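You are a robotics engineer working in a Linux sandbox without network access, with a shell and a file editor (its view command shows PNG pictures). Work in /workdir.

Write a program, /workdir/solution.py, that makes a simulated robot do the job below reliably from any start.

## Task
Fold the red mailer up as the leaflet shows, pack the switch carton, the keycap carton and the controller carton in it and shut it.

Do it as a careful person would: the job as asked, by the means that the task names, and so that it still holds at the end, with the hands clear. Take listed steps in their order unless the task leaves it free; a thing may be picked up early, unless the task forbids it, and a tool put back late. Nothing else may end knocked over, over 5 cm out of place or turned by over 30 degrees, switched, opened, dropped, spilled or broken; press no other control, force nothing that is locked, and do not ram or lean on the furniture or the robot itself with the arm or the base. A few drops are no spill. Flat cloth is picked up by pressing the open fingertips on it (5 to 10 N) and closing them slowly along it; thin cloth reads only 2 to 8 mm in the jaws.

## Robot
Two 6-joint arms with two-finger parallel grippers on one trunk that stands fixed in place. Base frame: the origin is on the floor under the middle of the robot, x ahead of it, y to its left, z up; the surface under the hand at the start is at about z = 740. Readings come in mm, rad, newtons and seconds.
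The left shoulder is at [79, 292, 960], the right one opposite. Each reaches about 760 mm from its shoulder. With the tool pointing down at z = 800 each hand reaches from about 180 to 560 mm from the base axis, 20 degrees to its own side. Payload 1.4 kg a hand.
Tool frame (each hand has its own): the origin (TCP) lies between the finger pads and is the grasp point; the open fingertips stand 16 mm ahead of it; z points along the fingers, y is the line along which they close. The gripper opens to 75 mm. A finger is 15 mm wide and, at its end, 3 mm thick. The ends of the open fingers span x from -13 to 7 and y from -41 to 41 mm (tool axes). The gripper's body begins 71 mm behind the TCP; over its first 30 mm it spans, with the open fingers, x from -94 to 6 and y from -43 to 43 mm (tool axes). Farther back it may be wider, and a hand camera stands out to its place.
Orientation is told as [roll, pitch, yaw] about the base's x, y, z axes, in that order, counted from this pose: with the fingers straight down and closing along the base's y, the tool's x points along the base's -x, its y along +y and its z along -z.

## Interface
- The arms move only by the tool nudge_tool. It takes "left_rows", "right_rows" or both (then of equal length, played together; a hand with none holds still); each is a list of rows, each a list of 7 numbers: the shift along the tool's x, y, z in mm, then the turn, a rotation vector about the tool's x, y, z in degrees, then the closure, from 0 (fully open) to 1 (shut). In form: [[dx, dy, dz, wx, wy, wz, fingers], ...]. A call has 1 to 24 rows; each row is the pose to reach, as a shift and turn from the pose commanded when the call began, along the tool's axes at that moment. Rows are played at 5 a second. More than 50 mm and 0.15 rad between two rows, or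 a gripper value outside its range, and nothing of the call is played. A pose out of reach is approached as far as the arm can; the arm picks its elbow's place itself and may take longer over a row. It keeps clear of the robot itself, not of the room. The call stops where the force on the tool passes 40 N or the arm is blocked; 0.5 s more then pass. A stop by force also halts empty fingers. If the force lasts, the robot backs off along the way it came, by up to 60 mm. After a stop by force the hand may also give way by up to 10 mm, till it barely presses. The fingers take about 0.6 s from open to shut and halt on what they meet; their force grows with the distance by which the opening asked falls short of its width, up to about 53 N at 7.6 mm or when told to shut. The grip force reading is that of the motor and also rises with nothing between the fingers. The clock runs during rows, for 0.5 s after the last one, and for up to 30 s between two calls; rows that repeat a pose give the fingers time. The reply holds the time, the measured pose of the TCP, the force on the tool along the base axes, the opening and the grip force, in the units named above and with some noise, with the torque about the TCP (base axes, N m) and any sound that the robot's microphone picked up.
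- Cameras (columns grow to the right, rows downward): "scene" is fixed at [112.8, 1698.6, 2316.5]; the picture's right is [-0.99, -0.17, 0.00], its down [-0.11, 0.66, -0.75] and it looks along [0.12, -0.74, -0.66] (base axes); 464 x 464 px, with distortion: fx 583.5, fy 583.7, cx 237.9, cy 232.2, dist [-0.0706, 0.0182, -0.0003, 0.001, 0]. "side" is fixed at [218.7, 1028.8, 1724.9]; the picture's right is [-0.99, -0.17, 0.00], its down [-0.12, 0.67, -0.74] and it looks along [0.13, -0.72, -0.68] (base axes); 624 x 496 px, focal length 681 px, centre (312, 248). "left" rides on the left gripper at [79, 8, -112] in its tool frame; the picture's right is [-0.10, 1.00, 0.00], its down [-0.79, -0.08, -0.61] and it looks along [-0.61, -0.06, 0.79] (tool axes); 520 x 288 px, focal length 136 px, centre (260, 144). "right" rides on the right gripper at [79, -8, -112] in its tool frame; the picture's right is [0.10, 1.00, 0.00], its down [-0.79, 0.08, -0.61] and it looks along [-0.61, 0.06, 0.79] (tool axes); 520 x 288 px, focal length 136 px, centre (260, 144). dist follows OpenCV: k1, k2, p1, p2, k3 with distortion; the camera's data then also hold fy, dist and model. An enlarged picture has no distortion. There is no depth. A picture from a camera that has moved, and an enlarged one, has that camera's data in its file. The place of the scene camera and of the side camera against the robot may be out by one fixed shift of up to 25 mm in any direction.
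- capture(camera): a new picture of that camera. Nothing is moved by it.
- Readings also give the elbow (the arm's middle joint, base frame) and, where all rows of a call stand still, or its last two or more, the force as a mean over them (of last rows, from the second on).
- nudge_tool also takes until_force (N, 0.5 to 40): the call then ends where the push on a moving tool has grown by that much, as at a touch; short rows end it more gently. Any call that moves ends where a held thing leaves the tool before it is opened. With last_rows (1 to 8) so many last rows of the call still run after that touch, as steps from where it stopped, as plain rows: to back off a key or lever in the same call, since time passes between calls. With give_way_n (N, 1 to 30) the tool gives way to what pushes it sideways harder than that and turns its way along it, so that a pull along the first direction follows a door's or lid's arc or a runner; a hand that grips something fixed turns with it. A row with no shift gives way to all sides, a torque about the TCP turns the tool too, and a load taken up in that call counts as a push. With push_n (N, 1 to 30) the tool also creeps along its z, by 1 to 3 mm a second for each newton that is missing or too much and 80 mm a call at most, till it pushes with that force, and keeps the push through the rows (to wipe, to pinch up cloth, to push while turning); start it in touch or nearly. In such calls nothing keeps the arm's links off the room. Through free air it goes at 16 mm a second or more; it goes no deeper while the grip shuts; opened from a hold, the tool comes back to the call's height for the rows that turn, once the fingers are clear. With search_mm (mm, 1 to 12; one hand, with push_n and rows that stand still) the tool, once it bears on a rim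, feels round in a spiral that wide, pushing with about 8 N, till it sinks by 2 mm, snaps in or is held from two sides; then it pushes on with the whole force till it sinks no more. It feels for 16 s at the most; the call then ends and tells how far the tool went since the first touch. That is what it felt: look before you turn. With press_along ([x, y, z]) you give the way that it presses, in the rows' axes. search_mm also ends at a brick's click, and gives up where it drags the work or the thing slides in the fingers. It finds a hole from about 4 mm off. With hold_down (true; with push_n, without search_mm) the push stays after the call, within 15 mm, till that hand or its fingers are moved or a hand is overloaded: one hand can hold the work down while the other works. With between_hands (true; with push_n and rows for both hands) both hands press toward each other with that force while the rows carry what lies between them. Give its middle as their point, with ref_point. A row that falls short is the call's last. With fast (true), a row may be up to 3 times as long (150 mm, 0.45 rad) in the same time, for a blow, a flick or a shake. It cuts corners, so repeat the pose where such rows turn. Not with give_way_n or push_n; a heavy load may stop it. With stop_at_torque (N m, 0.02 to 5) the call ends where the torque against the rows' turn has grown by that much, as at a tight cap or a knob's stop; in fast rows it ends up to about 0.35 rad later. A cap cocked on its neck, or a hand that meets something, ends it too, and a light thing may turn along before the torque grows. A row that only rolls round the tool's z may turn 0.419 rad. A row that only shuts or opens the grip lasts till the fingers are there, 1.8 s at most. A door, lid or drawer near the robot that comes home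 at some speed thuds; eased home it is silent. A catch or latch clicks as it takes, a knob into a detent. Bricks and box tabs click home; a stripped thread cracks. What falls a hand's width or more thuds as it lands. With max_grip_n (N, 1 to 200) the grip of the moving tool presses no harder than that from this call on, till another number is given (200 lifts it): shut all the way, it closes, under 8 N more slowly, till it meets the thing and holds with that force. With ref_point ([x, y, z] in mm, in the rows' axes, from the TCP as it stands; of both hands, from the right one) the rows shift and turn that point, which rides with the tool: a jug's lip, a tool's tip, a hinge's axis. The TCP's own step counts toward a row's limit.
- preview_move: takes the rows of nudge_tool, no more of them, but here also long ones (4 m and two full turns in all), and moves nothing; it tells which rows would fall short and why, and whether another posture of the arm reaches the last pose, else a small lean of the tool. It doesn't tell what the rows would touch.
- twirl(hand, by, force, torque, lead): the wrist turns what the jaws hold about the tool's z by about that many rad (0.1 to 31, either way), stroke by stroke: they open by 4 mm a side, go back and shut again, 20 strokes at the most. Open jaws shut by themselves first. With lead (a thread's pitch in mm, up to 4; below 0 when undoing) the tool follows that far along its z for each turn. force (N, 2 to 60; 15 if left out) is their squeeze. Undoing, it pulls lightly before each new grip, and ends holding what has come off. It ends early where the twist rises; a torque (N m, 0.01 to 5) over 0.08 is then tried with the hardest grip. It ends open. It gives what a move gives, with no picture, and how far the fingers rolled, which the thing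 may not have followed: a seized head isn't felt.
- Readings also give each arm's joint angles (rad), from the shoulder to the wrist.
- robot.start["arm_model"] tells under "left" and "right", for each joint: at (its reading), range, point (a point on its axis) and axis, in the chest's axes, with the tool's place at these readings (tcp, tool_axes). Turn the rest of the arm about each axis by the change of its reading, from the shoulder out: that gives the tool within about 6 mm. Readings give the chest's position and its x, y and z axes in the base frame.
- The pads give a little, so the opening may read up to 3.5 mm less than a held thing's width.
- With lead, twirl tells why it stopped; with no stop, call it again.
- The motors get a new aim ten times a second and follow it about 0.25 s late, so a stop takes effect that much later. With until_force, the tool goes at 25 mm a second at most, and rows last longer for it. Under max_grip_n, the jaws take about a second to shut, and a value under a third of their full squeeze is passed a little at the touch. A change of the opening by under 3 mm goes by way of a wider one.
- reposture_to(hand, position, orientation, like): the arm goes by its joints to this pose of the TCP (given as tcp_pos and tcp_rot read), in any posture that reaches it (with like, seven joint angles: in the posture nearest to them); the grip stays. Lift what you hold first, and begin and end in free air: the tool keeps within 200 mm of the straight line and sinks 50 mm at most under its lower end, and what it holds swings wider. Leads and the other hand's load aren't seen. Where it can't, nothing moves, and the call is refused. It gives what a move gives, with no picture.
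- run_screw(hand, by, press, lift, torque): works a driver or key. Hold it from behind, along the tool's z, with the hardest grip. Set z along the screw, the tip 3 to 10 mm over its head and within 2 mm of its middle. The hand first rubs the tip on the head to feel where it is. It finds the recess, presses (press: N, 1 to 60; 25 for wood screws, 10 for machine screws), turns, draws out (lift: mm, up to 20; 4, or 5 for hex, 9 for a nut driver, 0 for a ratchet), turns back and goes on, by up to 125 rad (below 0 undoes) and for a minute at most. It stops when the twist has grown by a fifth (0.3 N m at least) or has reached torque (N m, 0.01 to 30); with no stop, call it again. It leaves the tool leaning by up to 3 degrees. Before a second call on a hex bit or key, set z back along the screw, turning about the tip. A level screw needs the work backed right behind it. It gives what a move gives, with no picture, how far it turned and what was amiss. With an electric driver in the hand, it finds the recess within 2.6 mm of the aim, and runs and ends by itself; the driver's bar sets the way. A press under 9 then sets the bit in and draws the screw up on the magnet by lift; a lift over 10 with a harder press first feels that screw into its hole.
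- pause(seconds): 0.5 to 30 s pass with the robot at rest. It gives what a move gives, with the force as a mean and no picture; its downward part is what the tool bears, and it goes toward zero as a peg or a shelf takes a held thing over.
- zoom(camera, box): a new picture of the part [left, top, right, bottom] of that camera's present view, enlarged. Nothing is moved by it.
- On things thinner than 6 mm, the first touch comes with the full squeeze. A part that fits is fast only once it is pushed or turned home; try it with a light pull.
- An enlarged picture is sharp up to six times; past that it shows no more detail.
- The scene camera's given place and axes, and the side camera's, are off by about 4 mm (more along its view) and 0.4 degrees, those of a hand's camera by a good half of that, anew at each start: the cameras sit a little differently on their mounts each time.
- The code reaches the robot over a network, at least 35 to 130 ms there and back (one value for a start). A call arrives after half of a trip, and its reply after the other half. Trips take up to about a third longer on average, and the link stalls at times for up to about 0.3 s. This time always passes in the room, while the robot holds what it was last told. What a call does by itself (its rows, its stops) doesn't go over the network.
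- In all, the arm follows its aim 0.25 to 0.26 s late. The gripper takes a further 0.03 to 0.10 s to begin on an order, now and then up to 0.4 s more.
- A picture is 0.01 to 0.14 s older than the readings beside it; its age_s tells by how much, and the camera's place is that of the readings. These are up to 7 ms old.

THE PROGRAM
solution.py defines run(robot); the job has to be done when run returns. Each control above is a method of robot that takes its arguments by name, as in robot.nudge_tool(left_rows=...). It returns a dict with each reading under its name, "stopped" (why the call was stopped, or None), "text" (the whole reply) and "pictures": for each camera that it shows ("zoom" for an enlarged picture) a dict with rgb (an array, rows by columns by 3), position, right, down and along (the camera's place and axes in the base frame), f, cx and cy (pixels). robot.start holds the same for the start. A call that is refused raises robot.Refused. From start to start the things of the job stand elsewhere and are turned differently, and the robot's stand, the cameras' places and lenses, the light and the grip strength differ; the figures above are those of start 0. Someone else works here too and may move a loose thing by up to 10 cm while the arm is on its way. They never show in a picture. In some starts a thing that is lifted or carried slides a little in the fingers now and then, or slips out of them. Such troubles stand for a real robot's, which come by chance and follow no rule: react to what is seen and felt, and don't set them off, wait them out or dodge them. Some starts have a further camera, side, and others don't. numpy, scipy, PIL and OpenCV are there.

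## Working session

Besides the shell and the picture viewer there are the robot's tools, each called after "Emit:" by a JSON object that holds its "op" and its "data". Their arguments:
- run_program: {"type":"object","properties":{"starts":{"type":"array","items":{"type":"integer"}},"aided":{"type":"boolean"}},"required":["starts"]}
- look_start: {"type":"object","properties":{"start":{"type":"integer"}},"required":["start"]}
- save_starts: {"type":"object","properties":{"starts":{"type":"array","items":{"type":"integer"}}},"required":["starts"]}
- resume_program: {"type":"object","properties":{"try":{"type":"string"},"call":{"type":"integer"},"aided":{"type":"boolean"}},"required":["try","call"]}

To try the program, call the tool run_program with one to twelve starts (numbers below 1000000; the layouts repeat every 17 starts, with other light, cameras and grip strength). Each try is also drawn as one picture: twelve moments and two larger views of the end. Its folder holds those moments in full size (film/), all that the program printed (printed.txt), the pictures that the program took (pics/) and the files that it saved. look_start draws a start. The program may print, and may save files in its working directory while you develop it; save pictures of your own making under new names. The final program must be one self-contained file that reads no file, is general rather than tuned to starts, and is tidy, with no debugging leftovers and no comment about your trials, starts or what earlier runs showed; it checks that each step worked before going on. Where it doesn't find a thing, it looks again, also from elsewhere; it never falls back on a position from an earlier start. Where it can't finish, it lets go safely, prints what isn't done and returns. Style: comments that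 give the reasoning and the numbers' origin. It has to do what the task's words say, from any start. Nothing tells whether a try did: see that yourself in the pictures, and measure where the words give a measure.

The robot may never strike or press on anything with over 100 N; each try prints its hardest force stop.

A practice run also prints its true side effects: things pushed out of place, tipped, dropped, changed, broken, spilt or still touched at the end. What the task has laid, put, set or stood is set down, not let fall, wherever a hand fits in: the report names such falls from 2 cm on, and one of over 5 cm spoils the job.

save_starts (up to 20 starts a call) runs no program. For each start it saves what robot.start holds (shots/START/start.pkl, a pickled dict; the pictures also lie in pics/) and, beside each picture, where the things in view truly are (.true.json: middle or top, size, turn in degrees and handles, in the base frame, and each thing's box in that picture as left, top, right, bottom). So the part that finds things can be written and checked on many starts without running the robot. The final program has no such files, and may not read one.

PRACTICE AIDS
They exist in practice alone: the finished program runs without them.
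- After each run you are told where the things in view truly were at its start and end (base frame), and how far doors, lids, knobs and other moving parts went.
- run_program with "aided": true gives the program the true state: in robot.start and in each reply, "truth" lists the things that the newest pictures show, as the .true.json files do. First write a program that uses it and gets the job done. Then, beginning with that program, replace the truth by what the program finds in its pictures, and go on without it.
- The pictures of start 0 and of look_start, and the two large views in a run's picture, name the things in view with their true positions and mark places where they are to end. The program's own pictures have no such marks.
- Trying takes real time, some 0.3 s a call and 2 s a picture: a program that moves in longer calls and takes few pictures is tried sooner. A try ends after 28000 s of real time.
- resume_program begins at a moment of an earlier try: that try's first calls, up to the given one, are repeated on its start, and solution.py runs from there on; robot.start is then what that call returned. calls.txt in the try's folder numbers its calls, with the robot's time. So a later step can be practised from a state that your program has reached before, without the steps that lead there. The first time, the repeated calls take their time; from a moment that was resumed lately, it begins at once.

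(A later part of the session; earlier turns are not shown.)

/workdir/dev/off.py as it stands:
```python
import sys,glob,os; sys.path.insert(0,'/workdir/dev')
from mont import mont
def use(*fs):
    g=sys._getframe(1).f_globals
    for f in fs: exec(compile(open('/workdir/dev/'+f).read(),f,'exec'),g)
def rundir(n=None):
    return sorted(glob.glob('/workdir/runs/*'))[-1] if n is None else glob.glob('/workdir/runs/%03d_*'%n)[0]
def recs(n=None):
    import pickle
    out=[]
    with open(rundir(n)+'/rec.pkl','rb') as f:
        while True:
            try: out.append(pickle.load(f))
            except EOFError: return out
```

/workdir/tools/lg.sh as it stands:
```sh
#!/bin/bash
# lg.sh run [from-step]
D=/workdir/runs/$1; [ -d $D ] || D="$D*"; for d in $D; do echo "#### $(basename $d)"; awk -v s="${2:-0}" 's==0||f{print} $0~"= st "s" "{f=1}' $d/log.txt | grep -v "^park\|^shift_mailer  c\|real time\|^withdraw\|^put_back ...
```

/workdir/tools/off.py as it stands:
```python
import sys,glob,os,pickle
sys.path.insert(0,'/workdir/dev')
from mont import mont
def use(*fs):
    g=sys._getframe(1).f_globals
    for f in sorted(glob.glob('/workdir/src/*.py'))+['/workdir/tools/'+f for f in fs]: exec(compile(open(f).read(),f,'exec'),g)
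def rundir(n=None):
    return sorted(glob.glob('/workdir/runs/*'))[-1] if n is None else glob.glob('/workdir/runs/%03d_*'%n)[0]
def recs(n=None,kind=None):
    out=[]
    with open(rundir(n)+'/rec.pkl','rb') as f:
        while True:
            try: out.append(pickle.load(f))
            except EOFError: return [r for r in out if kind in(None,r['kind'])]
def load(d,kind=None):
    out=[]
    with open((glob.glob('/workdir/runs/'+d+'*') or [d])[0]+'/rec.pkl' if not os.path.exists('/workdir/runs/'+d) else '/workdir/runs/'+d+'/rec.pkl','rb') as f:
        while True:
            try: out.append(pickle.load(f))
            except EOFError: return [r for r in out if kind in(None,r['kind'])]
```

Emit:
{"op": "run_program", "data": {"starts": [121,138,149,151,152,146,140,103], "aided": true}}

```text
start 121: the program ran to its end; ended at 626 s after 318 calls; force stops 0; side effects: none; picture: runs/098_start121/film.png
truly, at the start (base frame, mm): red mailer middle [439.0, 47.0, 741.0], turned -107.0 degrees; switch carton middle [582.0, 276.0, 749.0], turned 173.0 degrees; red mailer inside top [443.0, 46.0, 743.0], turned -107.0 degrees; keycap carton middle [680.0, -217.0, 748.0], turned -28.0 degrees; controller carton middle [452.0, -271.0, 748.0], turned 31.0 degrees; red mailer left front ear middle [397.0, 178.0, 741.0], turned to -0.0 degrees (shut 90.0, open 0.0); red mailer front wall middle [362.0, 71.0, 741.0], turned to 0.0 degrees (shut 90.0, open 0.0); red mailer left outer wall middle [475.0, 164.0, 741.0], turned to -0.0 degrees (shut 90.0, open 0.0); red mailer left wall top middle [485.0, 195.0, 741.0], turned to -0.0 degrees (shut 90.0, open 0.0); red mailer left inner wall middle [494.0, 225.0, 741.0], turned to -0.0 degrees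 (shut 90.0, open 0.0); red mailer left back ear middle [548.0, 131.0, 741.0], turned to 0.0 degrees (shut 90.0, open 0.0); red mailer right front ear middle [330.0, -37.0, 741.0], turned to -0.0 degrees (shut 90.0, open 0.0); red mailer back wall middle [516.0, 23.0, 741.0], turned to -0.0 degrees (shut 90.0, open 0.0); red mailer right outer wall middle [402.0, -70.0, 741.0], turned to -0.0 degrees (shut 90.0, open 0.0); red mailer right wall top middle [393.0, -101.0, 741.0], turned to -0.0 degrees (shut 90.0, open 0.0); red mailer left lid wing middle [622.0, 98.0, 741.0], turned to 0.0 degrees (shut 90.0, open 0.0)
truly, at the end (base frame, mm): red mailer middle [437.0, -6.0, 741.0], turned -89.0 degrees; switch carton middle [437.0, 48.0, 752.0], turned -180.0 degrees; keycap carton middle [435.0, -58.0, 751.0], turned 2.0 degrees; controller carton middle [436.0, -4.0, 751.0], turned 1.0 degrees; red mailer right wall top middle [438.0, -96.0, 799.0], turned to 92.7 degrees (shut 90.0, open 0.0); red mailer left wall top middle [437.0, 85.0, 800.0], turned to 85.7 degrees (shut 90.0, open 0.0); red mailer right front ear middle [407.0, -96.0, 771.0], turned to 89.4 degrees (shut 90.0, open 0.0); red mailer right outer wall middle [438.0, -99.0, 771.0], turned to 89.6 degrees (shut 90.0, open 0.0); red mailer left outer wall middle [436.0, 88.0, 771.0], turned to 89.5 degrees (shut 90.0, open 0.0); red mailer left front ear middle [405.0, 84.0, 771.0], turned to 89.4 degrees (shut 90.0, open 0.0); red mailer right inner wall middle [438.0, -93.0, 771.0], turned to 87.7 degrees (shut 90.0, open 0.0); red mailer left inner wall middle [437.0, 81.0, 772.0], turned to 93.5 degrees (shut 90.0, open 0.0); red mailer left lid wing middle [438.0, 77.0, 776.0], turned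 to 88.9 degrees (shut 90.0, open 0.0); red mailer left back ear middle [465.0, 85.0, 769.0], turned to 89.5 degrees (shut 90.0, open 0.0); red mailer lid middle [438.0, -6.0, 797.0], turned to 91.3 degrees (shut 90.0, open 0.0); red mailer front wall middle [383.0, -6.0, 770.0], turned to 84.5 degrees (shut 90.0, open 0.0)
truly, parts that move: red mailer left front ear turns from 90 (shut) to 0 (open) degrees: -0 at the start, -13 to 150.5 on the way, 89.4 at the end; red mailer front wall turns from 90 (shut) to 0 (open) degrees: 0 at the start, 0 to 141.1 on the way, 84.5 at the end; red mailer left outer wall turns from 90 (shut) to 0 (open) degrees: -0 at the start, -0.1 to 90.4 on the way, 89.5 at the end; red mailer left wall top turns from 90 (shut) to 0 (open) degrees: -0 at the start, -0.2 to 92 on the way, 85.7 at the end; red mailer left inner wall turns from 90 (shut) to 0 (open) degrees: -0 at the start, -0.1 to 110.2 on the way, 93.5 at the end; red mailer left back ear turns from 90 (shut) to 0 (open) degrees: 0 at the start, -6.6 to 139.9 on the way, 89.5 at the end; red mailer right front ear turns from 90 (shut) to 0 (open) degrees: -0 at the start, -13 to 143.5 on the way, 89.4 at the end; red mailer back wall turns from 90 (shut) to 0 (open) degrees: -0 at the start, -0 to 91.3 on the way, 91.3 at the end
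The mailer is folded, packed and shut.

start 138: the program ran to its end; ended at 634 s after 318 calls; force stops 0; side effects: none; picture: runs/098_start138/film.png
truly, at the start (base frame, mm): red mailer middle [439.0, 47.0, 741.0], turned -107.0 degrees; switch carton middle [582.0, 276.0, 749.0], turned 173.0 degrees; red mailer inside top [443.0, 46.0, 743.0], turned -107.0 degrees; keycap carton middle [680.0, -217.0, 748.0], turned -28.0 degrees; controller carton middle [452.0, -271.0, 748.0], turned 31.0 degrees; red mailer left front ear middle [397.0, 178.0, 741.0], turned to -0.0 degrees (shut 90.0, open 0.0); red mailer front wall middle [362.0, 71.0, 741.0], turned to 0.0 degrees (shut 90.0, open 0.0); red mailer left outer wall middle [475.0, 164.0, 741.0], turned to -0.0 degrees (shut 90.0, open 0.0); red mailer left wall top middle [485.0, 195.0, 741.0], turned to -0.0 degrees (shut 90.0, open 0.0); red mailer left inner wall middle [494.0, 225.0, 741.0], turned to -0.0 degrees (shut 90.0, open 0.0); red mailer left back ear middle [548.0, 131.0, 741.0], turned to 0.0 degrees (shut 90.0, open 0.0); red mailer right front ear middle [330.0, -37.0, 741.0], turned to -0.0 degrees (shut 90.0, open 0.0); red mailer back wall middle [516.0, 23.0, 741.0], turned to -0.0 degrees (shut 90.0, open 0.0); red mailer right outer wall middle [402.0, -70.0, 741.0], turned to -0.0 degrees (shut 90.0, open 0.0); red mailer left lid wing middle [622.0, 98.0, 741.0], turned to 0.0 degrees (shut 90.0, open 0.0); red mailer right wall top middle [393.0, -101.0, 741.0], turned to -0.0 degrees (shut 90.0, open 0.0)
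truly, at the end (base frame, mm): red mailer middle [434.0, -7.0, 741.0], turned -89.0 degrees; switch carton middle [436.0, 45.0, 752.0], turned 180.0 degrees; red mailer inside top [438.0, -7.0, 743.0], turned -89.0 degrees; keycap carton middle [433.0, -58.0, 751.0], turned 2.0 degrees; controller carton middle [431.0, -6.0, 751.0], turned 2.0 degrees; red mailer left wall top middle [433.0, 83.0, 800.0], turned to 86.2 degrees (shut 90.0, open 0.0); red mailer right wall top middle [435.0, -97.0, 799.0], turned to 93.1 degrees (shut 90.0, open 0.0); red mailer right front ear middle [403.0, -97.0, 771.0], turned to 89.4 degrees (shut 90.0, open 0.0); red mailer left outer wall middle [433.0, 87.0, 771.0], turned to 89.5 degrees (shut 90.0, open 0.0); red mailer right outer wall middle [435.0, -100.0, 771.0], turned to 89.6 degrees (shut 90.0, open 0.0); red mailer left front ear middle [401.0, 83.0, 771.0], turned to 89.4 degrees (shut 90.0, open 0.0); red mailer left inner wall middle [433.0, 80.0, 772.0], turned to 93.1 degrees (shut 90.0, open 0.0); red mailer left lid wing middle [434.0, 76.0, 776.0], turned to 88.9 degrees (shut 90.0, open 0.0); red mailer right lid wing middle [436.0, -90.0, 776.0], turned to 87.7 degrees (shut 90.0, open 0.0); red mailer right inner wall middle [435.0, -94.0, 771.0], turned to 87.3 degrees (shut 90.0, open 0.0); red mailer left back ear middle [461.0, 84.0, 769.0], turned to 89.4 degrees (shut 90.0, open 0.0)
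truly, parts that move: red mailer left front ear turns from 90 (shut) to 0 (open) degrees: -0 at the start, -9.8 to 150.3 on the way, 89.4 at the end; red mailer front wall turns from 90 (shut) to 0 (open) degrees: 0 at the start, 0 to 139.5 on the way, 84.5 at the end; red mailer left outer wall turns from 90 (shut) to 0 (open) degrees: -0 at the start, -0.1 to 90.4 on the way, 89.5 at the end; red mailer left wall top turns from 90 (shut) to 0 (open) degrees: -0 at the start, -0.1 to 91 on the way, 86.2 at the end; red mailer left inner wall turns from 90 (shut) to 0 (open) degrees: -0 at the start, -0.1 to 111.5 on the way, 93.1 at the end; red mailer left back ear turns from 90 (shut) to 0 (open) degrees: 0 at the start, -7.6 to 140.7 on the way, 89.4 at the end; red mailer right front ear turns from 90 (shut) to 0 (open) degrees: -0 at the start, -9.8 to 148.4 on the way, 89.4 at the end; red mailer back wall turns from 90 (shut) to 0 (open) degrees: -0 at the start, -0 to 91.3 on the way, 91.3 at the end
The mailer is folded, packed and shut.

start 149: the program ran to its end; ended at 675 s after 342 calls; force stops 0; side effects: none; picture: runs/098_start149/film.png
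truly, at the start (base frame, mm): red mailer middle [303.0, 30.0, 741.0], turned -76.0 degrees; switch carton middle [605.0, 250.0, 749.0], turned 71.0 degrees; red mailer inside top [307.0, 31.0, 743.0], turned -76.0 degrees; keycap carton middle [465.0, -274.0, 748.0], turned 127.0 degrees; controller carton middle [263.0, -231.0, 748.0], turned -102.0 degrees; red mailer right inner wall middle [349.0, -150.0, 741.0], turned to -0.0 degrees (shut 90.0, open 0.0); red mailer right wall top middle [341.0, -120.0, 741.0], turned to -0.0 degrees (shut 90.0, open 0.0); red mailer right outer wall middle [333.0, -89.0, 741.0], turned to -0.0 degrees (shut 90.0, open 0.0); red mailer right front ear middle [254.0, -98.0, 741.0], turned to -0.0 degrees (shut 90.0, open 0.0); red mailer right back ear middle [407.0, -59.0, 741.0], turned to 0.0 degrees (shut 90.0, open 0.0); red mailer left outer wall middle [273.0, 149.0, 741.0], turned to -0.0 degrees (shut 90.0, open 0.0); red mailer left front ear middle [199.0, 120.0, 741.0], turned to -0.0 degrees (shut 90.0, open 0.0); red mailer front wall middle [225.0, 11.0, 741.0], turned to 0.0 degrees (shut 90.0, open 0.0); red mailer left wall top middle [265.0, 180.0, 741.0], turned to -0.0 degrees (shut 90.0, open 0.0); red mailer left back ear middle [352.0, 159.0, 741.0], turned to 0.0 degrees (shut 90.0, open 0.0); red mailer right lid wing middle [483.0, -31.0, 741.0], turned to 0.0 degrees (shut 90.0, open 0.0)
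truly, at the end (base frame, mm): red mailer middle [427.0, 5.0, 741.0], turned -86.0 degrees; switch carton middle [423.0, 59.0, 752.0], turned 2.0 degrees; red mailer inside top [431.0, 6.0, 743.0], turned -86.0 degrees; keycap carton middle [431.0, -47.0, 751.0], turned -173.0 degrees; controller carton middle [424.0, 6.0, 751.0], turned -176.0 degrees; red mailer left wall top middle [421.0, 96.0, 800.0], turned to 85.1 degrees (shut 90.0, open 0.0); red mailer right wall top middle [433.0, -85.0, 800.0], turned to 85.1 degrees (shut 90.0, open 0.0); red mailer left outer wall middle [421.0, 99.0, 771.0], turned to 89.5 degrees (shut 90.0, open 0.0); red mailer right front ear middle [400.0, -86.0, 772.0], turned to 89.6 degrees (shut 90.0, open 0.0); red mailer right outer wall middle [433.0, -88.0, 771.0], turned to 89.5 degrees (shut 90.0, open 0.0); red mailer left front ear middle [389.0, 93.0, 772.0], turned to 89.4 degrees (shut 90.0, open 0.0); red mailer left inner wall middle [422.0, 92.0, 772.0], turned to 94.2 degrees (shut 90.0, open 0.0); red mailer left lid wing middle [423.0, 88.0, 776.0], turned to 88.9 degrees (shut 90.0, open 0.0); red mailer right inner wall middle [432.0, -81.0, 772.0], turned to 94.2 degrees (shut 90.0, open 0.0); red mailer right lid wing middle [433.0, -77.0, 776.0], turned to 88.9 degrees (shut 90.0, open 0.0); red mailer left back ear middle [450.0, 97.0, 769.0], turned to 89.5 degrees (shut 90.0, open 0.0)
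truly, parts that move: red mailer right inner wall turns from 90 (shut) to 0 (open) degrees: -0 at the start, -0 to 110.1 on the way, 94.2 at the end; red mailer right wall top turns from 90 (shut) to 0 (open) degrees: -0 at the start, -0.3 to 90.6 on the way, 85.1 at the end; red mailer right outer wall turns from 90 (shut) to 0 (open) degrees: -0 at the start, -0 to 90.4 on the way, 89.5 at the end; red mailer right front ear turns from 90 (shut) to 0 (open) degrees: -0 at the start, -11.8 to 152.9 on the way, 89.6 at the end; red mailer right back ear turns from 90 (shut) to 0 (open) degrees: 0 at the start, -6.8 to 143.1 on the way, 89.5 at the end; red mailer left outer wall turns from 90 (shut) to 0 (open) degrees: -0 at the start, -0.1 to 90.4 on the way, 89.5 at the end; red mailer left front ear turns from 90 (shut) to 0 (open) degrees: -0 at the start, -11.8 to 146.2 on the way, 89.4 at the end; red mailer front wall turns from 90 (shut) to 0 (open) degrees: 0 at the start, 0 to 140.5 on the way, 83.1 at the end
The mailer is folded, packed and shut.

start 151: the program ran to its end; ended at 625 s after 319 calls; force stops 0; side effects: none; picture: runs/098_start151/film.png
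truly, at the start (base frame, mm): red mailer middle [411.0, 97.0, 741.0], turned -89.0 degrees; switch carton middle [637.0, 331.0, 749.0], turned -59.0 degrees; red mailer inside top [415.0, 97.0, 743.0], turned -89.0 degrees; keycap carton middle [496.0, -133.0, 748.0], turned 67.0 degrees; controller carton middle [586.0, -184.0, 748.0], turned 20.0 degrees; red mailer left front ear middle [329.0, 207.0, 741.0], turned to -0.0 degrees (shut 90.0, open 0.0); red mailer left outer wall middle [408.0, 219.0, 741.0], turned to -0.0 degrees (shut 90.0, open 0.0); red mailer left wall top middle [407.0, 252.0, 741.0], turned to -0.0 degrees (shut 90.0, open 0.0); red mailer front wall middle [331.0, 95.0, 741.0], turned to 0.0 degrees (shut 90.0, open 0.0); red mailer left inner wall middle [406.0, 283.0, 741.0], turned to -0.0 degrees (shut 90.0, open 0.0); red mailer left back ear middle [487.0, 211.0, 741.0], turned to 0.0 degrees (shut 90.0, open 0.0); red mailer back wall middle [491.0, 99.0, 741.0], turned to -0.0 degrees (shut 90.0, open 0.0); red mailer right front ear middle [334.0, -18.0, 741.0], turned to -0.0 degrees (shut 90.0, open 0.0); red mailer left lid wing middle [568.0, 204.0, 741.0], turned to 0.0 degrees (shut 90.0, open 0.0); red mailer right inner wall middle [415.0, -90.0, 741.0], turned to -0.0 degrees (shut 90.0, open 0.0); red mailer right wall top middle [415.0, -58.0, 741.0], turned to -0.0 degrees (shut 90.0, open 0.0)
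truly, at the end (base frame, mm): red mailer middle [444.0, -1.0, 741.0], turned -88.0 degrees; switch carton middle [442.0, 54.0, 752.0], turned 2.0 degrees; red mailer inside top [448.0, -1.0, 743.0], turned -88.0 degrees; keycap carton middle [447.0, -54.0, 751.0], turned 5.0 degrees; controller carton middle [441.0, 0.0, 751.0], turned 3.0 degrees; red mailer left wall top middle [440.0, 89.0, 800.0], turned to 86.6 degrees (shut 90.0, open 0.0); red mailer right wall top middle [448.0, -91.0, 800.0], turned to 85.7 degrees (shut 90.0, open 0.0); red mailer right front ear middle [415.0, -92.0, 772.0], turned to 89.4 degrees (shut 90.0, open 0.0); red mailer left outer wall middle [440.0, 93.0, 771.0], turned to 89.5 degrees (shut 90.0, open 0.0); red mailer left front ear middle [407.0, 88.0, 772.0], turned to 89.4 degrees (shut 90.0, open 0.0); red mailer right outer wall middle [448.0, -94.0, 771.0], turned to 89.6 degrees (shut 90.0, open 0.0); red mailer left inner wall middle [440.0, 86.0, 772.0], turned to 92.7 degrees (shut 90.0, open 0.0); red mailer left lid wing middle [441.0, 82.0, 776.0], turned to 88.9 degrees (shut 90.0, open 0.0); red mailer right inner wall middle [447.0, -88.0, 772.0], turned to 94.7 degrees (shut 90.0, open 0.0); red mailer right lid wing middle [448.0, -83.0, 776.0], turned to 87.7 degrees (shut 90.0, open 0.0); red mailer left back ear middle [468.0, 91.0, 769.0], turned to 89.4 degrees (shut 90.0, open 0.0)
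truly, parts that move: red mailer left front ear turns from 90 (shut) to 0 (open) degrees: -0 at the start, -11.4 to 150.6 on the way, 89.4 at the end; red mailer left outer wall turns from 90 (shut) to 0 (open) degrees: -0 at the start, -0.1 to 90.4 on the way, 89.5 at the end; red mailer left wall top turns from 90 (shut) to 0 (open) degrees: -0 at the start, -0.2 to 93 on the way, 86.6 at the end; red mailer front wall turns from 90 (shut) to 0 (open) degrees: 0 at the start, 0 to 140.3 on the way, 83.2 at the end; red mailer left inner wall turns from 90 (shut) to 0 (open) degrees: -0 at the start, -0 to 105.4 on the way, 92.7 at the end; red mailer left back ear turns from 90 (shut) to 0 (open) degrees: 0 at the start, -6.4 to 139.1 on the way, 89.4 at the end; red mailer back wall turns from 90 (shut) to 0 (open) degrees: -0 at the start, -0 to 91.3 on the way, 91.3 at the end; red mailer right front ear turns from 90 (shut) to 0 (open) degrees: -0 at the start, -11.4 to 152.4 on the way, 89.4 at the end
The mailer is folded, packed and shut.

start 152: the program ran to its end; ended at 608 s after 312 calls; force stops 0; side effects: none; picture: runs/098_start152/film.png
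truly, at the start (base frame, mm): red mailer middle [352.0, 54.0, 741.0], turned -105.0 degrees; switch carton middle [611.0, 299.0, 749.0], turned -78.0 degrees; red mailer inside top [356.0, 53.0, 743.0], turned -105.0 degrees; keycap carton middle [521.0, -307.0, 748.0], turned 53.0 degrees; controller carton middle [425.0, -283.0, 748.0], turned 36.0 degrees; red mailer left front ear middle [305.0, 183.0, 741.0], turned to -0.0 degrees (shut 90.0, open 0.0); red mailer front wall middle [274.0, 75.0, 741.0], turned to 0.0 degrees (shut 90.0, open 0.0); red mailer right inner wall middle [303.0, -126.0, 741.0], turned to -0.0 degrees (shut 90.0, open 0.0); red mailer left outer wall middle [384.0, 172.0, 741.0], turned to -0.0 degrees (shut 90.0, open 0.0); red mailer right wall top middle [311.0, -96.0, 741.0], turned to -0.0 degrees (shut 90.0, open 0.0); red mailer left wall top middle [392.0, 203.0, 741.0], turned to -0.0 degrees (shut 90.0, open 0.0); red mailer right back ear middle [399.0, -75.0, 741.0], turned to 0.0 degrees (shut 90.0, open 0.0); red mailer right outer wall middle [320.0, -65.0, 741.0], turned to -0.0 degrees (shut 90.0, open 0.0); red mailer left inner wall middle [400.0, 234.0, 741.0], turned to -0.0 degrees (shut 90.0, open 0.0); red mailer left back ear middle [457.0, 142.0, 741.0], turned to 0.0 degrees (shut 90.0, open 0.0); red mailer right lid wing middle [479.0, -88.0, 741.0], turned to 0.0 degrees (shut 90.0, open 0.0)
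truly, at the end (base frame, mm): red mailer middle [449.0, 2.0, 741.0], turned -88.0 degrees; switch carton middle [450.0, 54.0, 752.0], turned 0.0 degrees; red mailer inside top [453.0, 2.0, 743.0], turned -88.0 degrees; keycap carton middle [451.0, -52.0, 751.0], turned 3.0 degrees; controller carton middle [447.0, 1.0, 751.0], turned 2.0 degrees; red mailer right wall top middle [452.0, -88.0, 799.0], turned to 92.6 degrees (shut 90.0, open 0.0); red mailer left wall top middle [446.0, 92.0, 800.0], turned to 86.2 degrees (shut 90.0, open 0.0); red mailer right front ear middle [420.0, -89.0, 771.0], turned to 89.4 degrees (shut 90.0, open 0.0); red mailer right outer wall middle [452.0, -91.0, 771.0], turned to 89.6 degrees (shut 90.0, open 0.0); red mailer left outer wall middle [446.0, 96.0, 771.0], turned to 89.5 degrees (shut 90.0, open 0.0); red mailer left front ear middle [415.0, 91.0, 771.0], turned to 89.4 degrees (shut 90.0, open 0.0); red mailer right inner wall middle [452.0, -85.0, 771.0], turned to 87.8 degrees (shut 90.0, open 0.0); red mailer left inner wall middle [447.0, 89.0, 772.0], turned to 93.1 degrees (shut 90.0, open 0.0); red mailer left lid wing middle [448.0, 85.0, 776.0], turned to 88.9 degrees (shut 90.0, open 0.0); red mailer right back ear middle [480.0, -87.0, 769.0], turned to 89.5 degrees (shut 90.0, open 0.0); red mailer left back ear middle [475.0, 93.0, 769.0], turned to 89.4 degrees (shut 90.0, open 0.0)
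truly, parts that move: red mailer left front ear turns from 90 (shut) to 0 (open) degrees: -0 at the start, -17.7 to 147.2 on the way, 89.4 at the end; red mailer front wall turns from 90 (shut) to 0 (open) degrees: 0 at the start, 0 to 142.7 on the way, 84.4 at the end; red mailer right inner wall turns from 90 (shut) to 0 (open) degrees: -0 at the start, -0 to 111.1 on the way, 87.8 at the end; red mailer left outer wall turns from 90 (shut) to 0 (open) degrees: -0 at the start, -0.1 to 90.4 on the way, 89.5 at the end; red mailer right wall top turns from 90 (shut) to 0 (open) degrees: -0 at the start, -0.2 to 93.1 on the way, 92.6 at the end; red mailer left wall top turns from 90 (shut) to 0 (open) degrees: -0 at the start, -0.2 to 94.4 on the way, 86.2 at the end; red mailer right back ear turns from 90 (shut) to 0 (open) degrees: 0 at the start, -5.6 to 144.4 on the way, 89.5 at the end; red mailer right outer wall turns from 90 (shut) to 0 (open) degrees: -0 at the start, -0 to 90.4 on the way, 89.6 at the end
The mailer is folded, packed and shut.

start 146: the program ran to its end; ended at 646 s after 313 calls; force stops 0; side effects: none; picture: runs/098_start146/film.png
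truly, at the start (base frame, mm): red mailer middle [297.0, -37.0, 741.0], turned -95.0 degrees; switch carton middle [447.0, 299.0, 749.0], turned 53.0 degrees; red mailer inside top [301.0, -38.0, 743.0], turned -95.0 degrees; keycap carton middle [494.0, -269.0, 748.0], turned 56.0 degrees; controller carton middle [220.0, -316.0, 748.0], turned 38.0 degrees; red mailer right inner wall middle [279.0, -223.0, 741.0], turned to -0.0 degrees (shut 90.0, open 0.0); red mailer right wall top middle [282.0, -192.0, 741.0], turned to -0.0 degrees (shut 90.0, open 0.0); red mailer left outer wall middle [308.0, 85.0, 741.0], turned to -0.0 degrees (shut 90.0, open 0.0); red mailer left front ear middle [229.0, 82.0, 741.0], turned to -0.0 degrees (shut 90.0, open 0.0); red mailer right outer wall middle [285.0, -159.0, 741.0], turned to -0.0 degrees (shut 90.0, open 0.0); red mailer left wall top middle [311.0, 117.0, 741.0], turned to -0.0 degrees (shut 90.0, open 0.0); red mailer right back ear middle [365.0, -157.0, 741.0], turned to 0.0 degrees (shut 90.0, open 0.0); red mailer front wall middle [217.0, -30.0, 741.0], turned to 0.0 degrees (shut 90.0, open 0.0); red mailer left inner wall middle [314.0, 148.0, 741.0], turned to -0.0 degrees (shut 90.0, open 0.0); red mailer left back ear middle [386.0, 67.0, 741.0], turned to 0.0 degrees (shut 90.0, open 0.0); red mailer right front ear middle [207.0, -142.0, 741.0], turned to -0.0 degrees (shut 90.0, open 0.0)
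truly, at the end (base frame, mm): red mailer middle [435.0, -5.0, 741.0], turned -89.0 degrees; switch carton middle [434.0, 51.0, 752.0], turned -1.0 degrees; red mailer inside top [439.0, -5.0, 743.0], turned -89.0 degrees; keycap carton middle [434.0, -56.0, 751.0], turned 1.0 degrees; controller carton middle [432.0, -4.0, 751.0], turned 1.0 degrees; red mailer left wall top middle [434.0, 85.0, 800.0], turned to 86.4 degrees (shut 90.0, open 0.0); red mailer right wall top middle [436.0, -95.0, 799.0], turned to 92.4 degrees (shut 90.0, open 0.0); red mailer left outer wall middle [434.0, 88.0, 771.0], turned to 89.5 degrees (shut 90.0, open 0.0); red mailer right front ear middle [404.0, -96.0, 771.0], turned to 89.4 degrees (shut 90.0, open 0.0); red mailer left front ear middle [402.0, 85.0, 771.0], turned to 89.4 degrees (shut 90.0, open 0.0); red mailer right outer wall middle [436.0, -99.0, 771.0], turned to 89.5 degrees (shut 90.0, open 0.0); red mailer left inner wall middle [434.0, 81.0, 772.0], turned to 92.9 degrees (shut 90.0, open 0.0); red mailer left lid wing middle [435.0, 77.0, 776.0], turned to 88.9 degrees (shut 90.0, open 0.0); red mailer right inner wall middle [436.0, -92.0, 771.0], turned to 87.4 degrees (shut 90.0, open 0.0); red mailer right lid wing middle [437.0, -88.0, 776.0], turned to 88.3 degrees (shut 90.0, open 0.0); red mailer left back ear middle [462.0, 85.0, 769.0], turned to 89.4 degrees (shut 90.0, open 0.0)
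truly, parts that move: red mailer right inner wall turns from 90 (shut) to 0 (open) degrees: -0 at the start, -0 to 112.3 on the way, 87.4 at the end; red mailer right wall top turns from 90 (shut) to 0 (open) degrees: -0 at the start, -0.2 to 92.4 on the way, 92.4 at the end; red mailer left outer wall turns from 90 (shut) to 0 (open) degrees: -0 at the start, -0.1 to 90.4 on the way, 89.5 at the end; red mailer left front ear turns from 90 (shut) to 0 (open) degrees: -0 at the start, -11.2 to 147.6 on the way, 89.4 at the end; red mailer right outer wall turns from 90 (shut) to 0 (open) degrees: -0 at the start, -0 to 90.4 on the way, 89.5 at the end; red mailer left wall top turns from 90 (shut) to 0 (open) degrees: -0 at the start, -0.2 to 92.6 on the way, 86.4 at the end; red mailer right back ear turns from 90 (shut) to 0 (open) degrees: 0 at the start, -7.2 to 145.3 on the way, 89.5 at the end; red mailer front wall turns from 90 (shut) to 0 (open) degrees: 0 at the start, 0 to 140.2 on the way, 84.4 at the end
The mailer is folded, packed and shut.

start 140: the program ran to its end; ended at 670 s after 354 calls; force stops 0; side effects: none; picture: runs/098_start140/film.png
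truly, at the start (base frame, mm): red mailer middle [339.0, -17.0, 741.0], turned -67.0 degrees; switch carton middle [428.0, 232.0, 749.0], turned -150.0 degrees; red mailer inside top [343.0, -16.0, 743.0], turned -67.0 degrees; keycap carton middle [439.0, -286.0, 748.0], turned 158.0 degrees; controller carton middle [204.0, -381.0, 748.0], turned 86.0 degrees; red mailer right inner wall middle [413.0, -189.0, 741.0], turned to -0.0 degrees (shut 90.0, open 0.0); red mailer right wall top middle [400.0, -160.0, 741.0], turned to -0.0 degrees (shut 90.0, open 0.0); red mailer right front ear middle [311.0, -152.0, 741.0], turned to -0.0 degrees (shut 90.0, open 0.0); red mailer right outer wall middle [388.0, -130.0, 741.0], turned to -0.0 degrees (shut 90.0, open 0.0); red mailer left front ear middle [222.0, 55.0, 741.0], turned to -0.0 degrees (shut 90.0, open 0.0); red mailer left outer wall middle [291.0, 95.0, 741.0], turned to -0.0 degrees (shut 90.0, open 0.0); red mailer left wall top middle [278.0, 125.0, 741.0], turned to -0.0 degrees (shut 90.0, open 0.0); red mailer front wall middle [266.0, -49.0, 741.0], turned to 0.0 degrees (shut 90.0, open 0.0); red mailer left inner wall middle [266.0, 154.0, 741.0], turned to -0.0 degrees (shut 90.0, open 0.0); red mailer left back ear middle [368.0, 117.0, 741.0], turned to 0.0 degrees (shut 90.0, open 0.0); red mailer right back ear middle [456.0, -89.0, 741.0], turned to 0.0 degrees (shut 90.0, open 0.0)
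truly, at the end (base frame, mm): red mailer middle [432.0, -5.0, 741.0], turned -89.0 degrees; switch carton middle [432.0, 47.0, 752.0], turned 180.0 degrees; red mailer inside top [436.0, -5.0, 743.0], turned -89.0 degrees; keycap carton middle [431.0, -58.0, 751.0], turned -177.0 degrees; controller carton middle [426.0, -4.0, 751.0], turned 2.0 degrees; red mailer left wall top middle [430.0, 85.0, 800.0], turned to 87.0 degrees (shut 90.0, open 0.0); red mailer right wall top middle [434.0, -95.0, 799.0], turned to 92.6 degrees (shut 90.0, open 0.0); red mailer left outer wall middle [430.0, 89.0, 771.0], turned to 89.5 degrees (shut 90.0, open 0.0); red mailer right front ear middle [402.0, -96.0, 771.0], turned to 89.4 degrees (shut 90.0, open 0.0); red mailer right outer wall middle [434.0, -98.0, 771.0], turned to 89.6 degrees (shut 90.0, open 0.0); red mailer left front ear middle [398.0, 85.0, 771.0], turned to 89.4 degrees (shut 90.0, open 0.0); red mailer left inner wall middle [430.0, 81.0, 772.0], turned to 92.3 degrees (shut 90.0, open 0.0); red mailer left lid wing middle [431.0, 77.0, 776.0], turned to 88.9 degrees (shut 90.0, open 0.0); red mailer right inner wall middle [433.0, -92.0, 771.0], turned to 87.2 degrees (shut 90.0, open 0.0); red mailer left back ear middle [458.0, 86.0, 769.0], turned to 89.4 degrees (shut 90.0, open 0.0); red mailer lid middle [432.0, -5.0, 797.0], turned to 91.4 degrees (shut 90.0, open 0.0)
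truly, parts that move: red mailer right inner wall turns from 90 (shut) to 0 (open) degrees: -0 at the start, -0 to 107.6 on the way, 87.2 at the end; red mailer right wall top turns from 90 (shut) to 0 (open) degrees: -0 at the start, -0.2 to 92.7 on the way, 92.6 at the end; red mailer right front ear turns from 90 (shut) to 0 (open) degrees: -0 at the start, -11.7 to 153.1 on the way, 89.4 at the end; red mailer right outer wall turns from 90 (shut) to 0 (open) degrees: -0 at the start, -0 to 90.4 on the way, 89.6 at the end; red mailer left front ear turns from 90 (shut) to 0 (open) degrees: -0 at the start, -11.7 to 152.6 on the way, 89.4 at the end; red mailer left outer wall turns from 90 (shut) to 0 (open) degrees: -0 at the start, -0.1 to 90.4 on the way, 89.5 at the end; red mailer left wall top turns from 90 (shut) to 0 (open) degrees: -0 at the start, -0.2 to 93.1 on the way, 87 at the end; red mailer front wall turns from 90 (shut) to 0 (open) degrees: 0 at the start, 0 to 140.4 on the way, 84.4 at the end
While trying to pack the switch carton: the switch carton caught on something
The mailer is folded, packed and shut.

start 103: the program ran to its end; ended at 661 s after 345 calls; force stops 1, the hardest at 40 N; side effects: none; picture: runs/098_start103/film.png
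truly, at the start (base frame, mm): red mailer middle [280.0, -50.0, 741.0], turned -65.0 degrees; switch carton middle [542.0, 194.0, 749.0], turned 102.0 degrees; red mailer inside top [284.0, -48.0, 743.0], turned -65.0 degrees; keycap carton middle [513.0, -329.0, 748.0], turned -41.0 degrees; controller carton middle [401.0, -313.0, 748.0], turned -67.0 degrees; red mailer right wall top middle [347.0, -190.0, 741.0], turned to -0.0 degrees (shut 90.0, open 0.0); red mailer right inner wall middle [361.0, -218.0, 741.0], turned to -0.0 degrees (shut 90.0, open 0.0); red mailer left outer wall middle [228.0, 61.0, 741.0], turned to -0.0 degrees (shut 90.0, open 0.0); red mailer right outer wall middle [333.0, -161.0, 741.0], turned to -0.0 degrees (shut 90.0, open 0.0); red mailer left back ear middle [303.0, 85.0, 741.0], turned to 0.0 degrees (shut 90.0, open 0.0); red mailer left wall top middle [214.0, 90.0, 741.0], turned to -0.0 degrees (shut 90.0, open 0.0); red mailer right front ear middle [257.0, -186.0, 741.0], turned to -0.0 degrees (shut 90.0, open 0.0); red mailer left inner wall middle [200.0, 118.0, 741.0], turned to -0.0 degrees (shut 90.0, open 0.0); red mailer back wall middle [353.0, -15.0, 741.0], turned to -0.0 degrees (shut 90.0, open 0.0); red mailer left front ear middle [161.0, 17.0, 741.0], turned to -0.0 degrees (shut 90.0, open 0.0); red mailer right back ear middle [400.0, -117.0, 741.0], turned to 0.0 degrees (shut 90.0, open 0.0)
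truly, at the end (base frame, mm): red mailer middle [423.0, -8.0, 741.0], turned -88.0 degrees; switch carton middle [419.0, 43.0, 752.0], turned 1.0 degrees; red mailer inside top [427.0, -8.0, 743.0], turned -88.0 degrees; keycap carton middle [428.0, -62.0, 751.0], turned 3.0 degrees; controller carton middle [423.0, -11.0, 751.0], turned 3.0 degrees; red mailer left wall top middle [420.0, 82.0, 800.0], turned to 89.1 degrees (shut 90.0, open 0.0); red mailer right wall top middle [426.0, -98.0, 799.0], turned to 92.0 degrees (shut 90.0, open 0.0); red mailer left outer wall middle [419.0, 85.0, 771.0], turned to 89.5 degrees (shut 90.0, open 0.0); red mailer left front ear middle [388.0, 81.0, 771.0], turned to 89.4 degrees (shut 90.0, open 0.0); red mailer right front ear middle [395.0, -100.0, 771.0], turned to 89.4 degrees (shut 90.0, open 0.0); red mailer right outer wall middle [427.0, -102.0, 771.0], turned to 89.5 degrees (shut 90.0, open 0.0); red mailer left inner wall middle [420.0, 78.0, 771.0], turned to 90.2 degrees (shut 90.0, open 0.0); red mailer left back ear middle [448.0, 83.0, 769.0], turned to 89.4 degrees (shut 90.0, open 0.0); red mailer right lid wing middle [427.0, -91.0, 776.0], turned to 88.7 degrees (shut 90.0, open 0.0); red mailer right inner wall middle [426.0, -95.0, 771.0], turned to 87.4 degrees (shut 90.0, open 0.0); red mailer right back ear middle [455.0, -97.0, 769.0], turned to 89.5 degrees (shut 90.0, open 0.0)
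truly, parts that move: red mailer right wall top turns from 90 (shut) to 0 (open) degrees: -0 at the start, -0.1 to 92.1 on the way, 92 at the end; red mailer right inner wall turns from 90 (shut) to 0 (open) degrees: -0 at the start, -0 to 106.3 on the way, 87.4 at the end; red mailer left outer wall turns from 90 (shut) to 0 (open) degrees: -0 at the start, -0.1 to 90.4 on the way, 89.5 at the end; red mailer right outer wall turns from 90 (shut) to 0 (open) degrees: -0 at the start, -0 to 90.4 on the way, 89.5 at the end; red mailer left back ear turns from 90 (shut) to 0 (open) degrees: 0 at the start, -6.1 to 143 on the way, 89.4 at the end; red mailer left wall top turns from 90 (shut) to 0 (open) degrees: -0 at the start, -0.2 to 92.9 on the way, 89.1 at the end; red mailer right front ear turns from 90 (shut) to 0 (open) degrees: -0 at the start, -11.4 to 153.6 on the way, 89.4 at the end; red mailer left inner wall turns from 90 (shut) to 0 (open) degrees: -0 at the start, -0.1 to 106.3 on the way, 90.2 at the end
While trying to roll the left side wall: stopped in row 5 (right hand): the force on the tool passed its limit at 40 N (the readings are from after the stop); the commanded pose is now the measured one
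The mailer is folded, packed and shut.
```

```bash
cd /workdir; W=330 tools/lg.sh 098_start121;  W=330 tools/lg.sh 098_start140; W=330 tools/lg.sh 098_start103; W=330 tools/lg.sh 098_start149
```

```text
#### 098_start121

calibrate  c29 err 1 10 1.1
survey  c38 s 580 288 (-2 12 2) k 687 -198 (7 19 10) c 464 -259 (12 12 -1)
pick switch c43 p12 g62 w37.5 s 582 290 (1 12 2) > c49 [0.002 @440 56 -106  [st1
pick keycap c54 p46 g64 w39.1 k 697 -201 (17 12 1) > c60 [0.002 @440 56 -106  [st2
pick controller c65 p0 g56 w31.3 c 463 -261 (9 12 1) > c71 [0.002 @440 57 -106  [st3 > c77 [0.001 @369 -8 -90  > c83 [0.001 @364 -17 -89 
lift_back  c95  > c98 [0.003 @356 -14 -92 back=76/78? lid=3/1? [st4 > c104 [0.02 @427 -1 -90 
start_front  c113  > c120 [0.01 @450 12 -99 front=25/26? back=67/69? rw=7/6 [st5 > c126 [0.019 @429 3 -91 
raise_front  c131  > c138 [0.016 @430 3 -91 front=83/84? back=68/69? [st6
raise_back  c143  > c150 [0.009 @429 3 -91 front=83/84? back=80/81? [st7
fold_ears right c160  > c167 [0.017 @429 3 -91 front=79/80? back=69/70? rfe=85/83 rbe=81/82 [st8
fold_ears left c177  > c184 [0.017 @430 3 -91 front=78/79? back=69/69? lfe=90/87 lbe=81/80? [st9 <198 click>
roll_side right c202 click > c209 [0.003 @436 6 -88 front=83/84? back=87/89? ro=89/90 [st10 <220 click>
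roll_side left c224 click > c231 [0.004 @437 9 -88 front=84/84? back=87/88? lo=90/90 [st11
pick switch c236 p25 g62 w37.5 s 479 374 (-1 10 2)
pack switch c241  > c244 [0.028 @437 8 -89
  in_tray True switch uvz [-53.   1.  12. yaw -1 tilt 0 [st12
pick keycap c249 p25 g64 w39.0 k 477 -374 (18 9 1)
pack keycap c254  > c257 [0.005 @438 8 -89
  in_tray True keycap uvz [52. -2. 11. yaw 1 tilt 0 [st13
pick controller c262 p25 g56 w30.9 c 374 -375 (16 7 1)
pack controller c267  > c270 [0.005 @438 8 -89
  in_tray True controller uvz [-2. -1. 11. yaw 0 tilt 0 [st14
fold_tuck  c276  > c279 [0.023 @443 5 -88 lid=3/-1? tuck=48/49? rw=5/3 [st15
lead_wings_in  c291  > c294 [0.003 @441 5 -88 lid=39/38? tuck=39/40? lw=88/87 rw=87/87 [st16
lead_tuck_in  c311  > c318 [0.004 @440 4 -88 front=92/84? lid=90/91? tuck=86/88? lw=88/89 rw=87/88 [st17

#### 098_start140

calibrate  c29 err -1 3 0.9
survey  c38 s 424 235 (-4 3 -0) k 442 -281 (3 5 1) c 208 -379 (4 2 4)
pick switch c43 p0 g62 w37.7 s 426 239 (-2 6 1) > c49 [0.001 @338 -15 -66  [st1
pick keycap c54 p0 g64 w39.1 k 442 -283 (-0 3 -0) > c60 [0.001 @338 -14 -66  [st2
slide_nearer  c63 
pick controller c68 p0 g56 w30.8 c 299 -375 (1 7 1) > c74 [0.001 @338 -14 -66  [st3 > c80 [0.002 @307 -19 -85  > c86 [0.002 @287 -19 -88 
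lift_back  c98  > c101 [0.004 @280 -15 -89 back=76/78? rw=7/6 [st4 > c107 [0.01 @418 -0 -90 back=69/78?
start_front  c116  > c123 [0.003 @441 11 -98 front=24/25? back=67/69? rw=6/6 [st5 > c129 [0.007 @428 2 -90 
raise_front  c134  > c141 [0.006 @428 1 -90 front=83/84? back=68/69? [st6
raise_back  c146  > c153 [0.005 @428 1 -90 front=83/84? back=80/81? lid=3/1? [st7
fold_ears right c163  > c170 [0.01 @428 2 -90 front=77/78? back=71/72? rfe=89/88 rbe=82/83? [st8
fold_ears left c180  > c187 [0.008 @428 1 -90 front=78/78? back=70/70? lfe=90/88 lbe=81/80 [st9 <201 click>
roll_side right c205 click > c212 [0.008 @433 4 -88 front=84/84? back=87/88? ro=88/90 [st10 <224 click>
roll_side left c228 click > c235 [0.01 @436 8 -88 front=85/84? back=87/88? lo=90/90 [st11
pick switch c240 p25 g62 w37.6 s 480 377 (-2 6 2)
XX pack switch call 243 the switch carton caught on something) > c260 [0.005 @467 -64 -88 > c267 [0.014 @424 -0 -90
pick switch c272 p25 g62 w37.6 s 489 381 (-2 6 0)
pack switch c277  > c280 [0.014 @424 -1 -90
  in_tray True switch uvz [-52.   2.  12. yaw -1 tilt 0 [st12
pick keycap c285 p25 g64 w39.3 k 486 -374 (8 6 1)
pack keycap c290  > c293 [0.015 @424 -1 -90
  in_tray True keycap uvz [52.  1. 11. yaw 2 tilt 0 [st13
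pick controller c298 p25 g56 w31.3 c 373 -374 (9 4 -0)
pack controller c303  > c306 [0.014 @424 -0 -90
  in_tray True controller uvz [-2. -3. 11. yaw 1 tilt 0 [st14
fold_tuck  c312  > c315 [0.015 @430 -2 -89 lid=4/-0? tuck=48/49? rw=4/3 [st15
lead_wings_in  c327  > c330 [0.005 @431 0 -88 lid=40/38? tuck=39/40? lw=87/87 rw=92/87 [st16
lead_tuck_in  c347  > c354 [0.003 @429 -2 -88 front=92/84? lid=90/91? tuck=86/88? lw=87/89 rw=92/88 [st17

#### 098_start103

calibrate  c29 err 9 1 0.7
survey  c38 s 555 193 (13 -1 1) k 525 -326 (12 3 1) c 412 -311 (11 2 -0)
pick switch c44 p0 g62 w37.7 s 550 201 (6 6 0) > c50 [0.001 @288 -49 -64  [st1
pick keycap c55 p0 g64 w39.0 k 523 -329 (11 1 1) > c61 [0.001 @288 -49 -64  [st2
pick controller c66 p0 g56 w31.4 c 410 -314 (10 -1 1) > c72 [0.001 @288 -48 -64  [st3 > c78 [0.001 @290 -22 -87 
lift_back  c90  > c93 [0.003 @287 -20 -88 back=76/77? rw=10/10 [st4 > c99 [0.006 @423 -1 -89 back=70/77?
start_front  c108  > c115 [0.003 @437 6 -96 front=25/26? back=67/68? rw=11/10 [st5
raise_front  c120  > c127 [0.005 @438 7 -96 front=83/84? back=67/68? [st6
raise_back  c132  > c139 [0.009 @438 7 -96 front=83/84? back=80/80? [st7
fold_ears right c149  > c156 [0.006 @439 7 -96 front=78/78? back=69/69? rfe=90/89 rbe=79/81 [st8
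fold_ears left c165  > c172 [0.008 @439 7 -96 front=78/79? back=71/70? lfe=85/86 lbe=79/82? [st9 <186 click>
roll_side right c190 click > c197 [0.012 @444 11 -94 front=83/84? back=88/88? ro=89/90 [st10 > c204 [0.022 @422 -2 -90
XX roll_side left call 210 stopped in row 5 (right hand):  40 N > c225 [0.009 @402 -18 -91 front=85/84? back=88/87? lo=22/23 > c232 [0.022 @424 -4 -90 <243 click>
roll_side left c247 click > c254 [0.019 @426 -3 -90 front=84/84? back=87/87? lo=86/90 [st11
pick switch c263 p25 g62 w37.5 s 429 293 (13 5 -0)
pack switch c268  > c271 [0.023 @427 -3 -90
  in_tray True switch uvz [-52.  -1.  12. yaw -1 tilt 0 [st12
pick keycap c276 p25 g64 w38.9 k 478 -424 (15 2 -0)
pack keycap c281  > c284 [0.023 @426 -3 -90
  in_tray True keycap uvz [53.  4. 11. yaw 1 tilt 0 [st13
pick controller c289 p25 g56 w31.2 c 373 -374 (14 1 1)
pack controller c294  > c297 [0.024 @427 -2 -90
  in_tray True controller uvz [ 2.  1. 11. yaw 1 tilt 0 [st14
fold_tuck  c303  > c306 [0.024 @432 -4 -89 tuck=48/49? rw=7/6 [st15
lead_wings_in  c318  > c321 [0.003 @431 -7 -87 lid=39/37? tuck=42/43? lw=85/87 rw=91/87 [st16
lead_tuck_in  c338  > c345 [0.005 @431 -8 -88 front=92/84? lid=90/91? tuck=86/88? lw=85/89 rw=91/89 [st17

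#### 098_start149

calibrate  c29 err -1 -2 -0.5
survey  c38 s 610 242 (5 -8 -1) k 462 -278 (-3 -4 -0) c 260 -232 (-3 -1 -2)
pick switch c43 p37 g74 w37.4 s 613 251 (9 -2 19) > c49 [0.001 @302 28 -76  [st1
pick keycap c60 p0 g64 w38.8 k 444 -293 (-4 -5 0) > c66 [0.001 @302 28 -76  [st2
pick controller c72 p0 g56 w31.0 c 260 -229 (-4 -0 -1) > c78 [0.001 @302 28 -77  [st3 > c84 [0.002 @295 -14 -88 
lift_back  c96  > c99 [0.007 @292 -12 -89 back=77/78? lid=5/3? rw=5/3 [st4 > c105 [0.007 @430 -1 -90 back=70/78?
start_front  c114  > c121 [0.003 @452 9 -99 front=25/26? back=67/69? lid=4/1? rw=7/5 [st5 > c127 [0.006 @430 1 -92 
raise_front  c132  > c139 [0.006 @431 2 -91 front=83/84? back=68/69? [st6
raise_back  c144  > c151 [0.008 @431 1 -91 front=83/84? back=81/81? lid=4/3? [st7
fold_ears right c161  > c168 [0.005 @431 2 -91 front=77/78? back=71/72? lid=4/3? rfe=87/88 rbe=81/82 [st8
fold_ears left c178  > c185 [0.006 @431 1 -92 front=79/79? back=68/69? lid=3/3? lfe=90/84 lbe=82/80? [st9 <200 click>
roll_side right c204 click > c211 [0.014 @437 5 -89 front=84/84? back=88/89? ro=88/90 [st10 <222 click>
roll_side left c226 click > c233 [0.016 @439 5 -89 front=85/84? back=87/88? lo=91/90 [st11
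pick switch c238 p25 g62 w37.7 s 480 374 (10 -6 -1)
pack switch c243  > c246 [0.046 @441 4 -90
  in_tray True switch uvz [-54.  -0.  12. yaw -2 tilt 0 [st12 > c253 [0.028 @427 0 -90
pick keycap c258 p25 g64 w38.9 k 483 -376 (0 -4 -1)
pack keycap c263  > c266 [0.055 @428 2 -90
  in_tray True keycap uvz [51.  0. 11. yaw 2 tilt 0 [st13
pick controller c271 p25 g56 w30.8 c 377 -375 (1 -3 -1)
pack controller c276  > c283 [0.077, 0.058 @428 3 -90
  in_tray True controller uvz [-1. -3. 11. yaw 0 tilt 0 [st14
fold_tuck  c289  > c292 [0.027 @431 -0 -90 lid=5/1? tuck=48/49? [st15
lead_wings_in  c304  > c307 [0.004 @428 1 -88 lid=37/36? tuck=39/40? lw=87/87 rw=89/87 [st16
lead_tuck_in  c324  > c331 [0.007 @426 2 -87 front=83/83? lid=84/84? tuck=89/94? lw=90/89 rw=92/89 [st17
press_lid  c335  > c342 [0.004 @425 3 -87 front=92/83? lid=91/91? tuck=95/88? lw=90/89 rw=93/89 [st18
```

```bash
cd /workdir/tools; cat mv.py; cat cv.py; ls ../runs/098_start140 ../runs/098_start140/film; sed -n 236,262p ../runs/098_start140/calls.txt | cut -c1-200
```

```text
from off import *
use('hooks.py')
d,a,b=sys.argv[1],int(sys.argv[2]),int(sys.argv[3]); keep=sys.argv[4].split(',') if len(sys.argv)>4 else None
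for r in load(d,'move'):
    if a<=r['call']<=b:
        tr=r['r'].get('truth',[]); T={short(LONG.get(e['name'].replace('red mailer ',''),e['name'].replace('red mailer ',''))):round(e['now']) for e in tr if 'now' in e and abs(e['now'])>1}
        m=[e for e in tr if e['name']=='red mailer']
        print(r['call'],'%.0f'%r['r']['t'],*[tuple(apply(inv(r['box'])@r['true'][h],TIP).round().astype(int).tolist()) for h in HANDS],'w%.0f/%.0f'%(r['r']['left_gripper_width'],r['r']['right_gripper_width']),'F%.0f/%.0f'%(r['r']['left_force'][2],r['r']['right_force'][2]),
          ' '.join('%s=%d'%kv for kv in sorted(T.items()) if keep is None or kv[0] in keep),'|',*(('%.0f %.0f %.0f y%.0f t%s'%(*m[0]['centre'],m[0]['yaw'],m[0].get('tilt')),) if m else ()))
from off import *
use('hooks.py')
d,a,b,name=sys.argv[1],int(sys.argv[2]),int(sys.argv[3]),sys.argv[4]
for kind in('move','shot'):
  for r in load(d,kind):
    if a<=r['call']<=b:
        if kind=='move':
            e=[e for e in r['r'].get('truth',[]) if e['name']==name+' carton']
            print(r['call'],'%.0f'%r['r']['t'],*[(tuple(apply(r['true'][h],TIP).round().astype(int).tolist()),np.round(r['r'][h+'_force']).tolist()) for h in HANDS[1:]],[(x['centre'],x['yaw'],x.get('tilt')) for x in e],r['r']['stopped'])
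        else: print('shot',r['call'],r['hand'],r['cartons'].get(name,np.eye(4))[:2,3].round(),r['truth'].get(name+' carton',{}).get('centre'))
../runs/098_start140:
calls.txt
film
film.png
log.txt
pics
printed.txt
rec.pkl
solution.py
st_1.pkl
st_10.pkl
st_11.pkl
st_12.pkl
st_13.pkl
st_14.pkl
st_15.pkl
st_16.pkl
st_17.pkl
st_2.pkl
st_3.pkl
st_4.pkl
st_5.pkl
st_6.pkl
st_7.pkl
st_8.pkl
st_9.pkl

../runs/098_start140/film:
00_0s.png
01_29s.png
02_61s.png
03_85s.png
04_108s.png
05_148s.png
06_204s.png
07_266s.png
08_340s.png
09_428s.png
10_561s.png
11_670s.png
236 469.6 s nudge_tool
237 469.6 s zoom
238 471.2 s nudge_tool
239 474.2 s nudge_tool
240 475.0 s nudge_tool
241 477.3 s nudge_tool
242 479.3 s nudge_tool
243 481.1 s nudge_tool
244 482.5 s nudge_tool
245 485.7 s nudge_tool
246 486.4 s reposture_to
247 488.0 s nudge_tool
248 490.1 s nudge_tool
249 491.0 s nudge_tool
250 492.6 s nudge_tool
251 493.8 s nudge_tool
252 495.2 s nudge_tool
253 496.3 s nudge_tool
254 497.9 s nudge_tool
255 498.7 s reposture_to
256 500.0 s nudge_tool
257 500.8 s reposture_to
258 503.1 s nudge_tool
259 503.2 s capture
260 503.2 s capture
261 505.7 s nudge_tool
262 508.1 s nudge_tool
```

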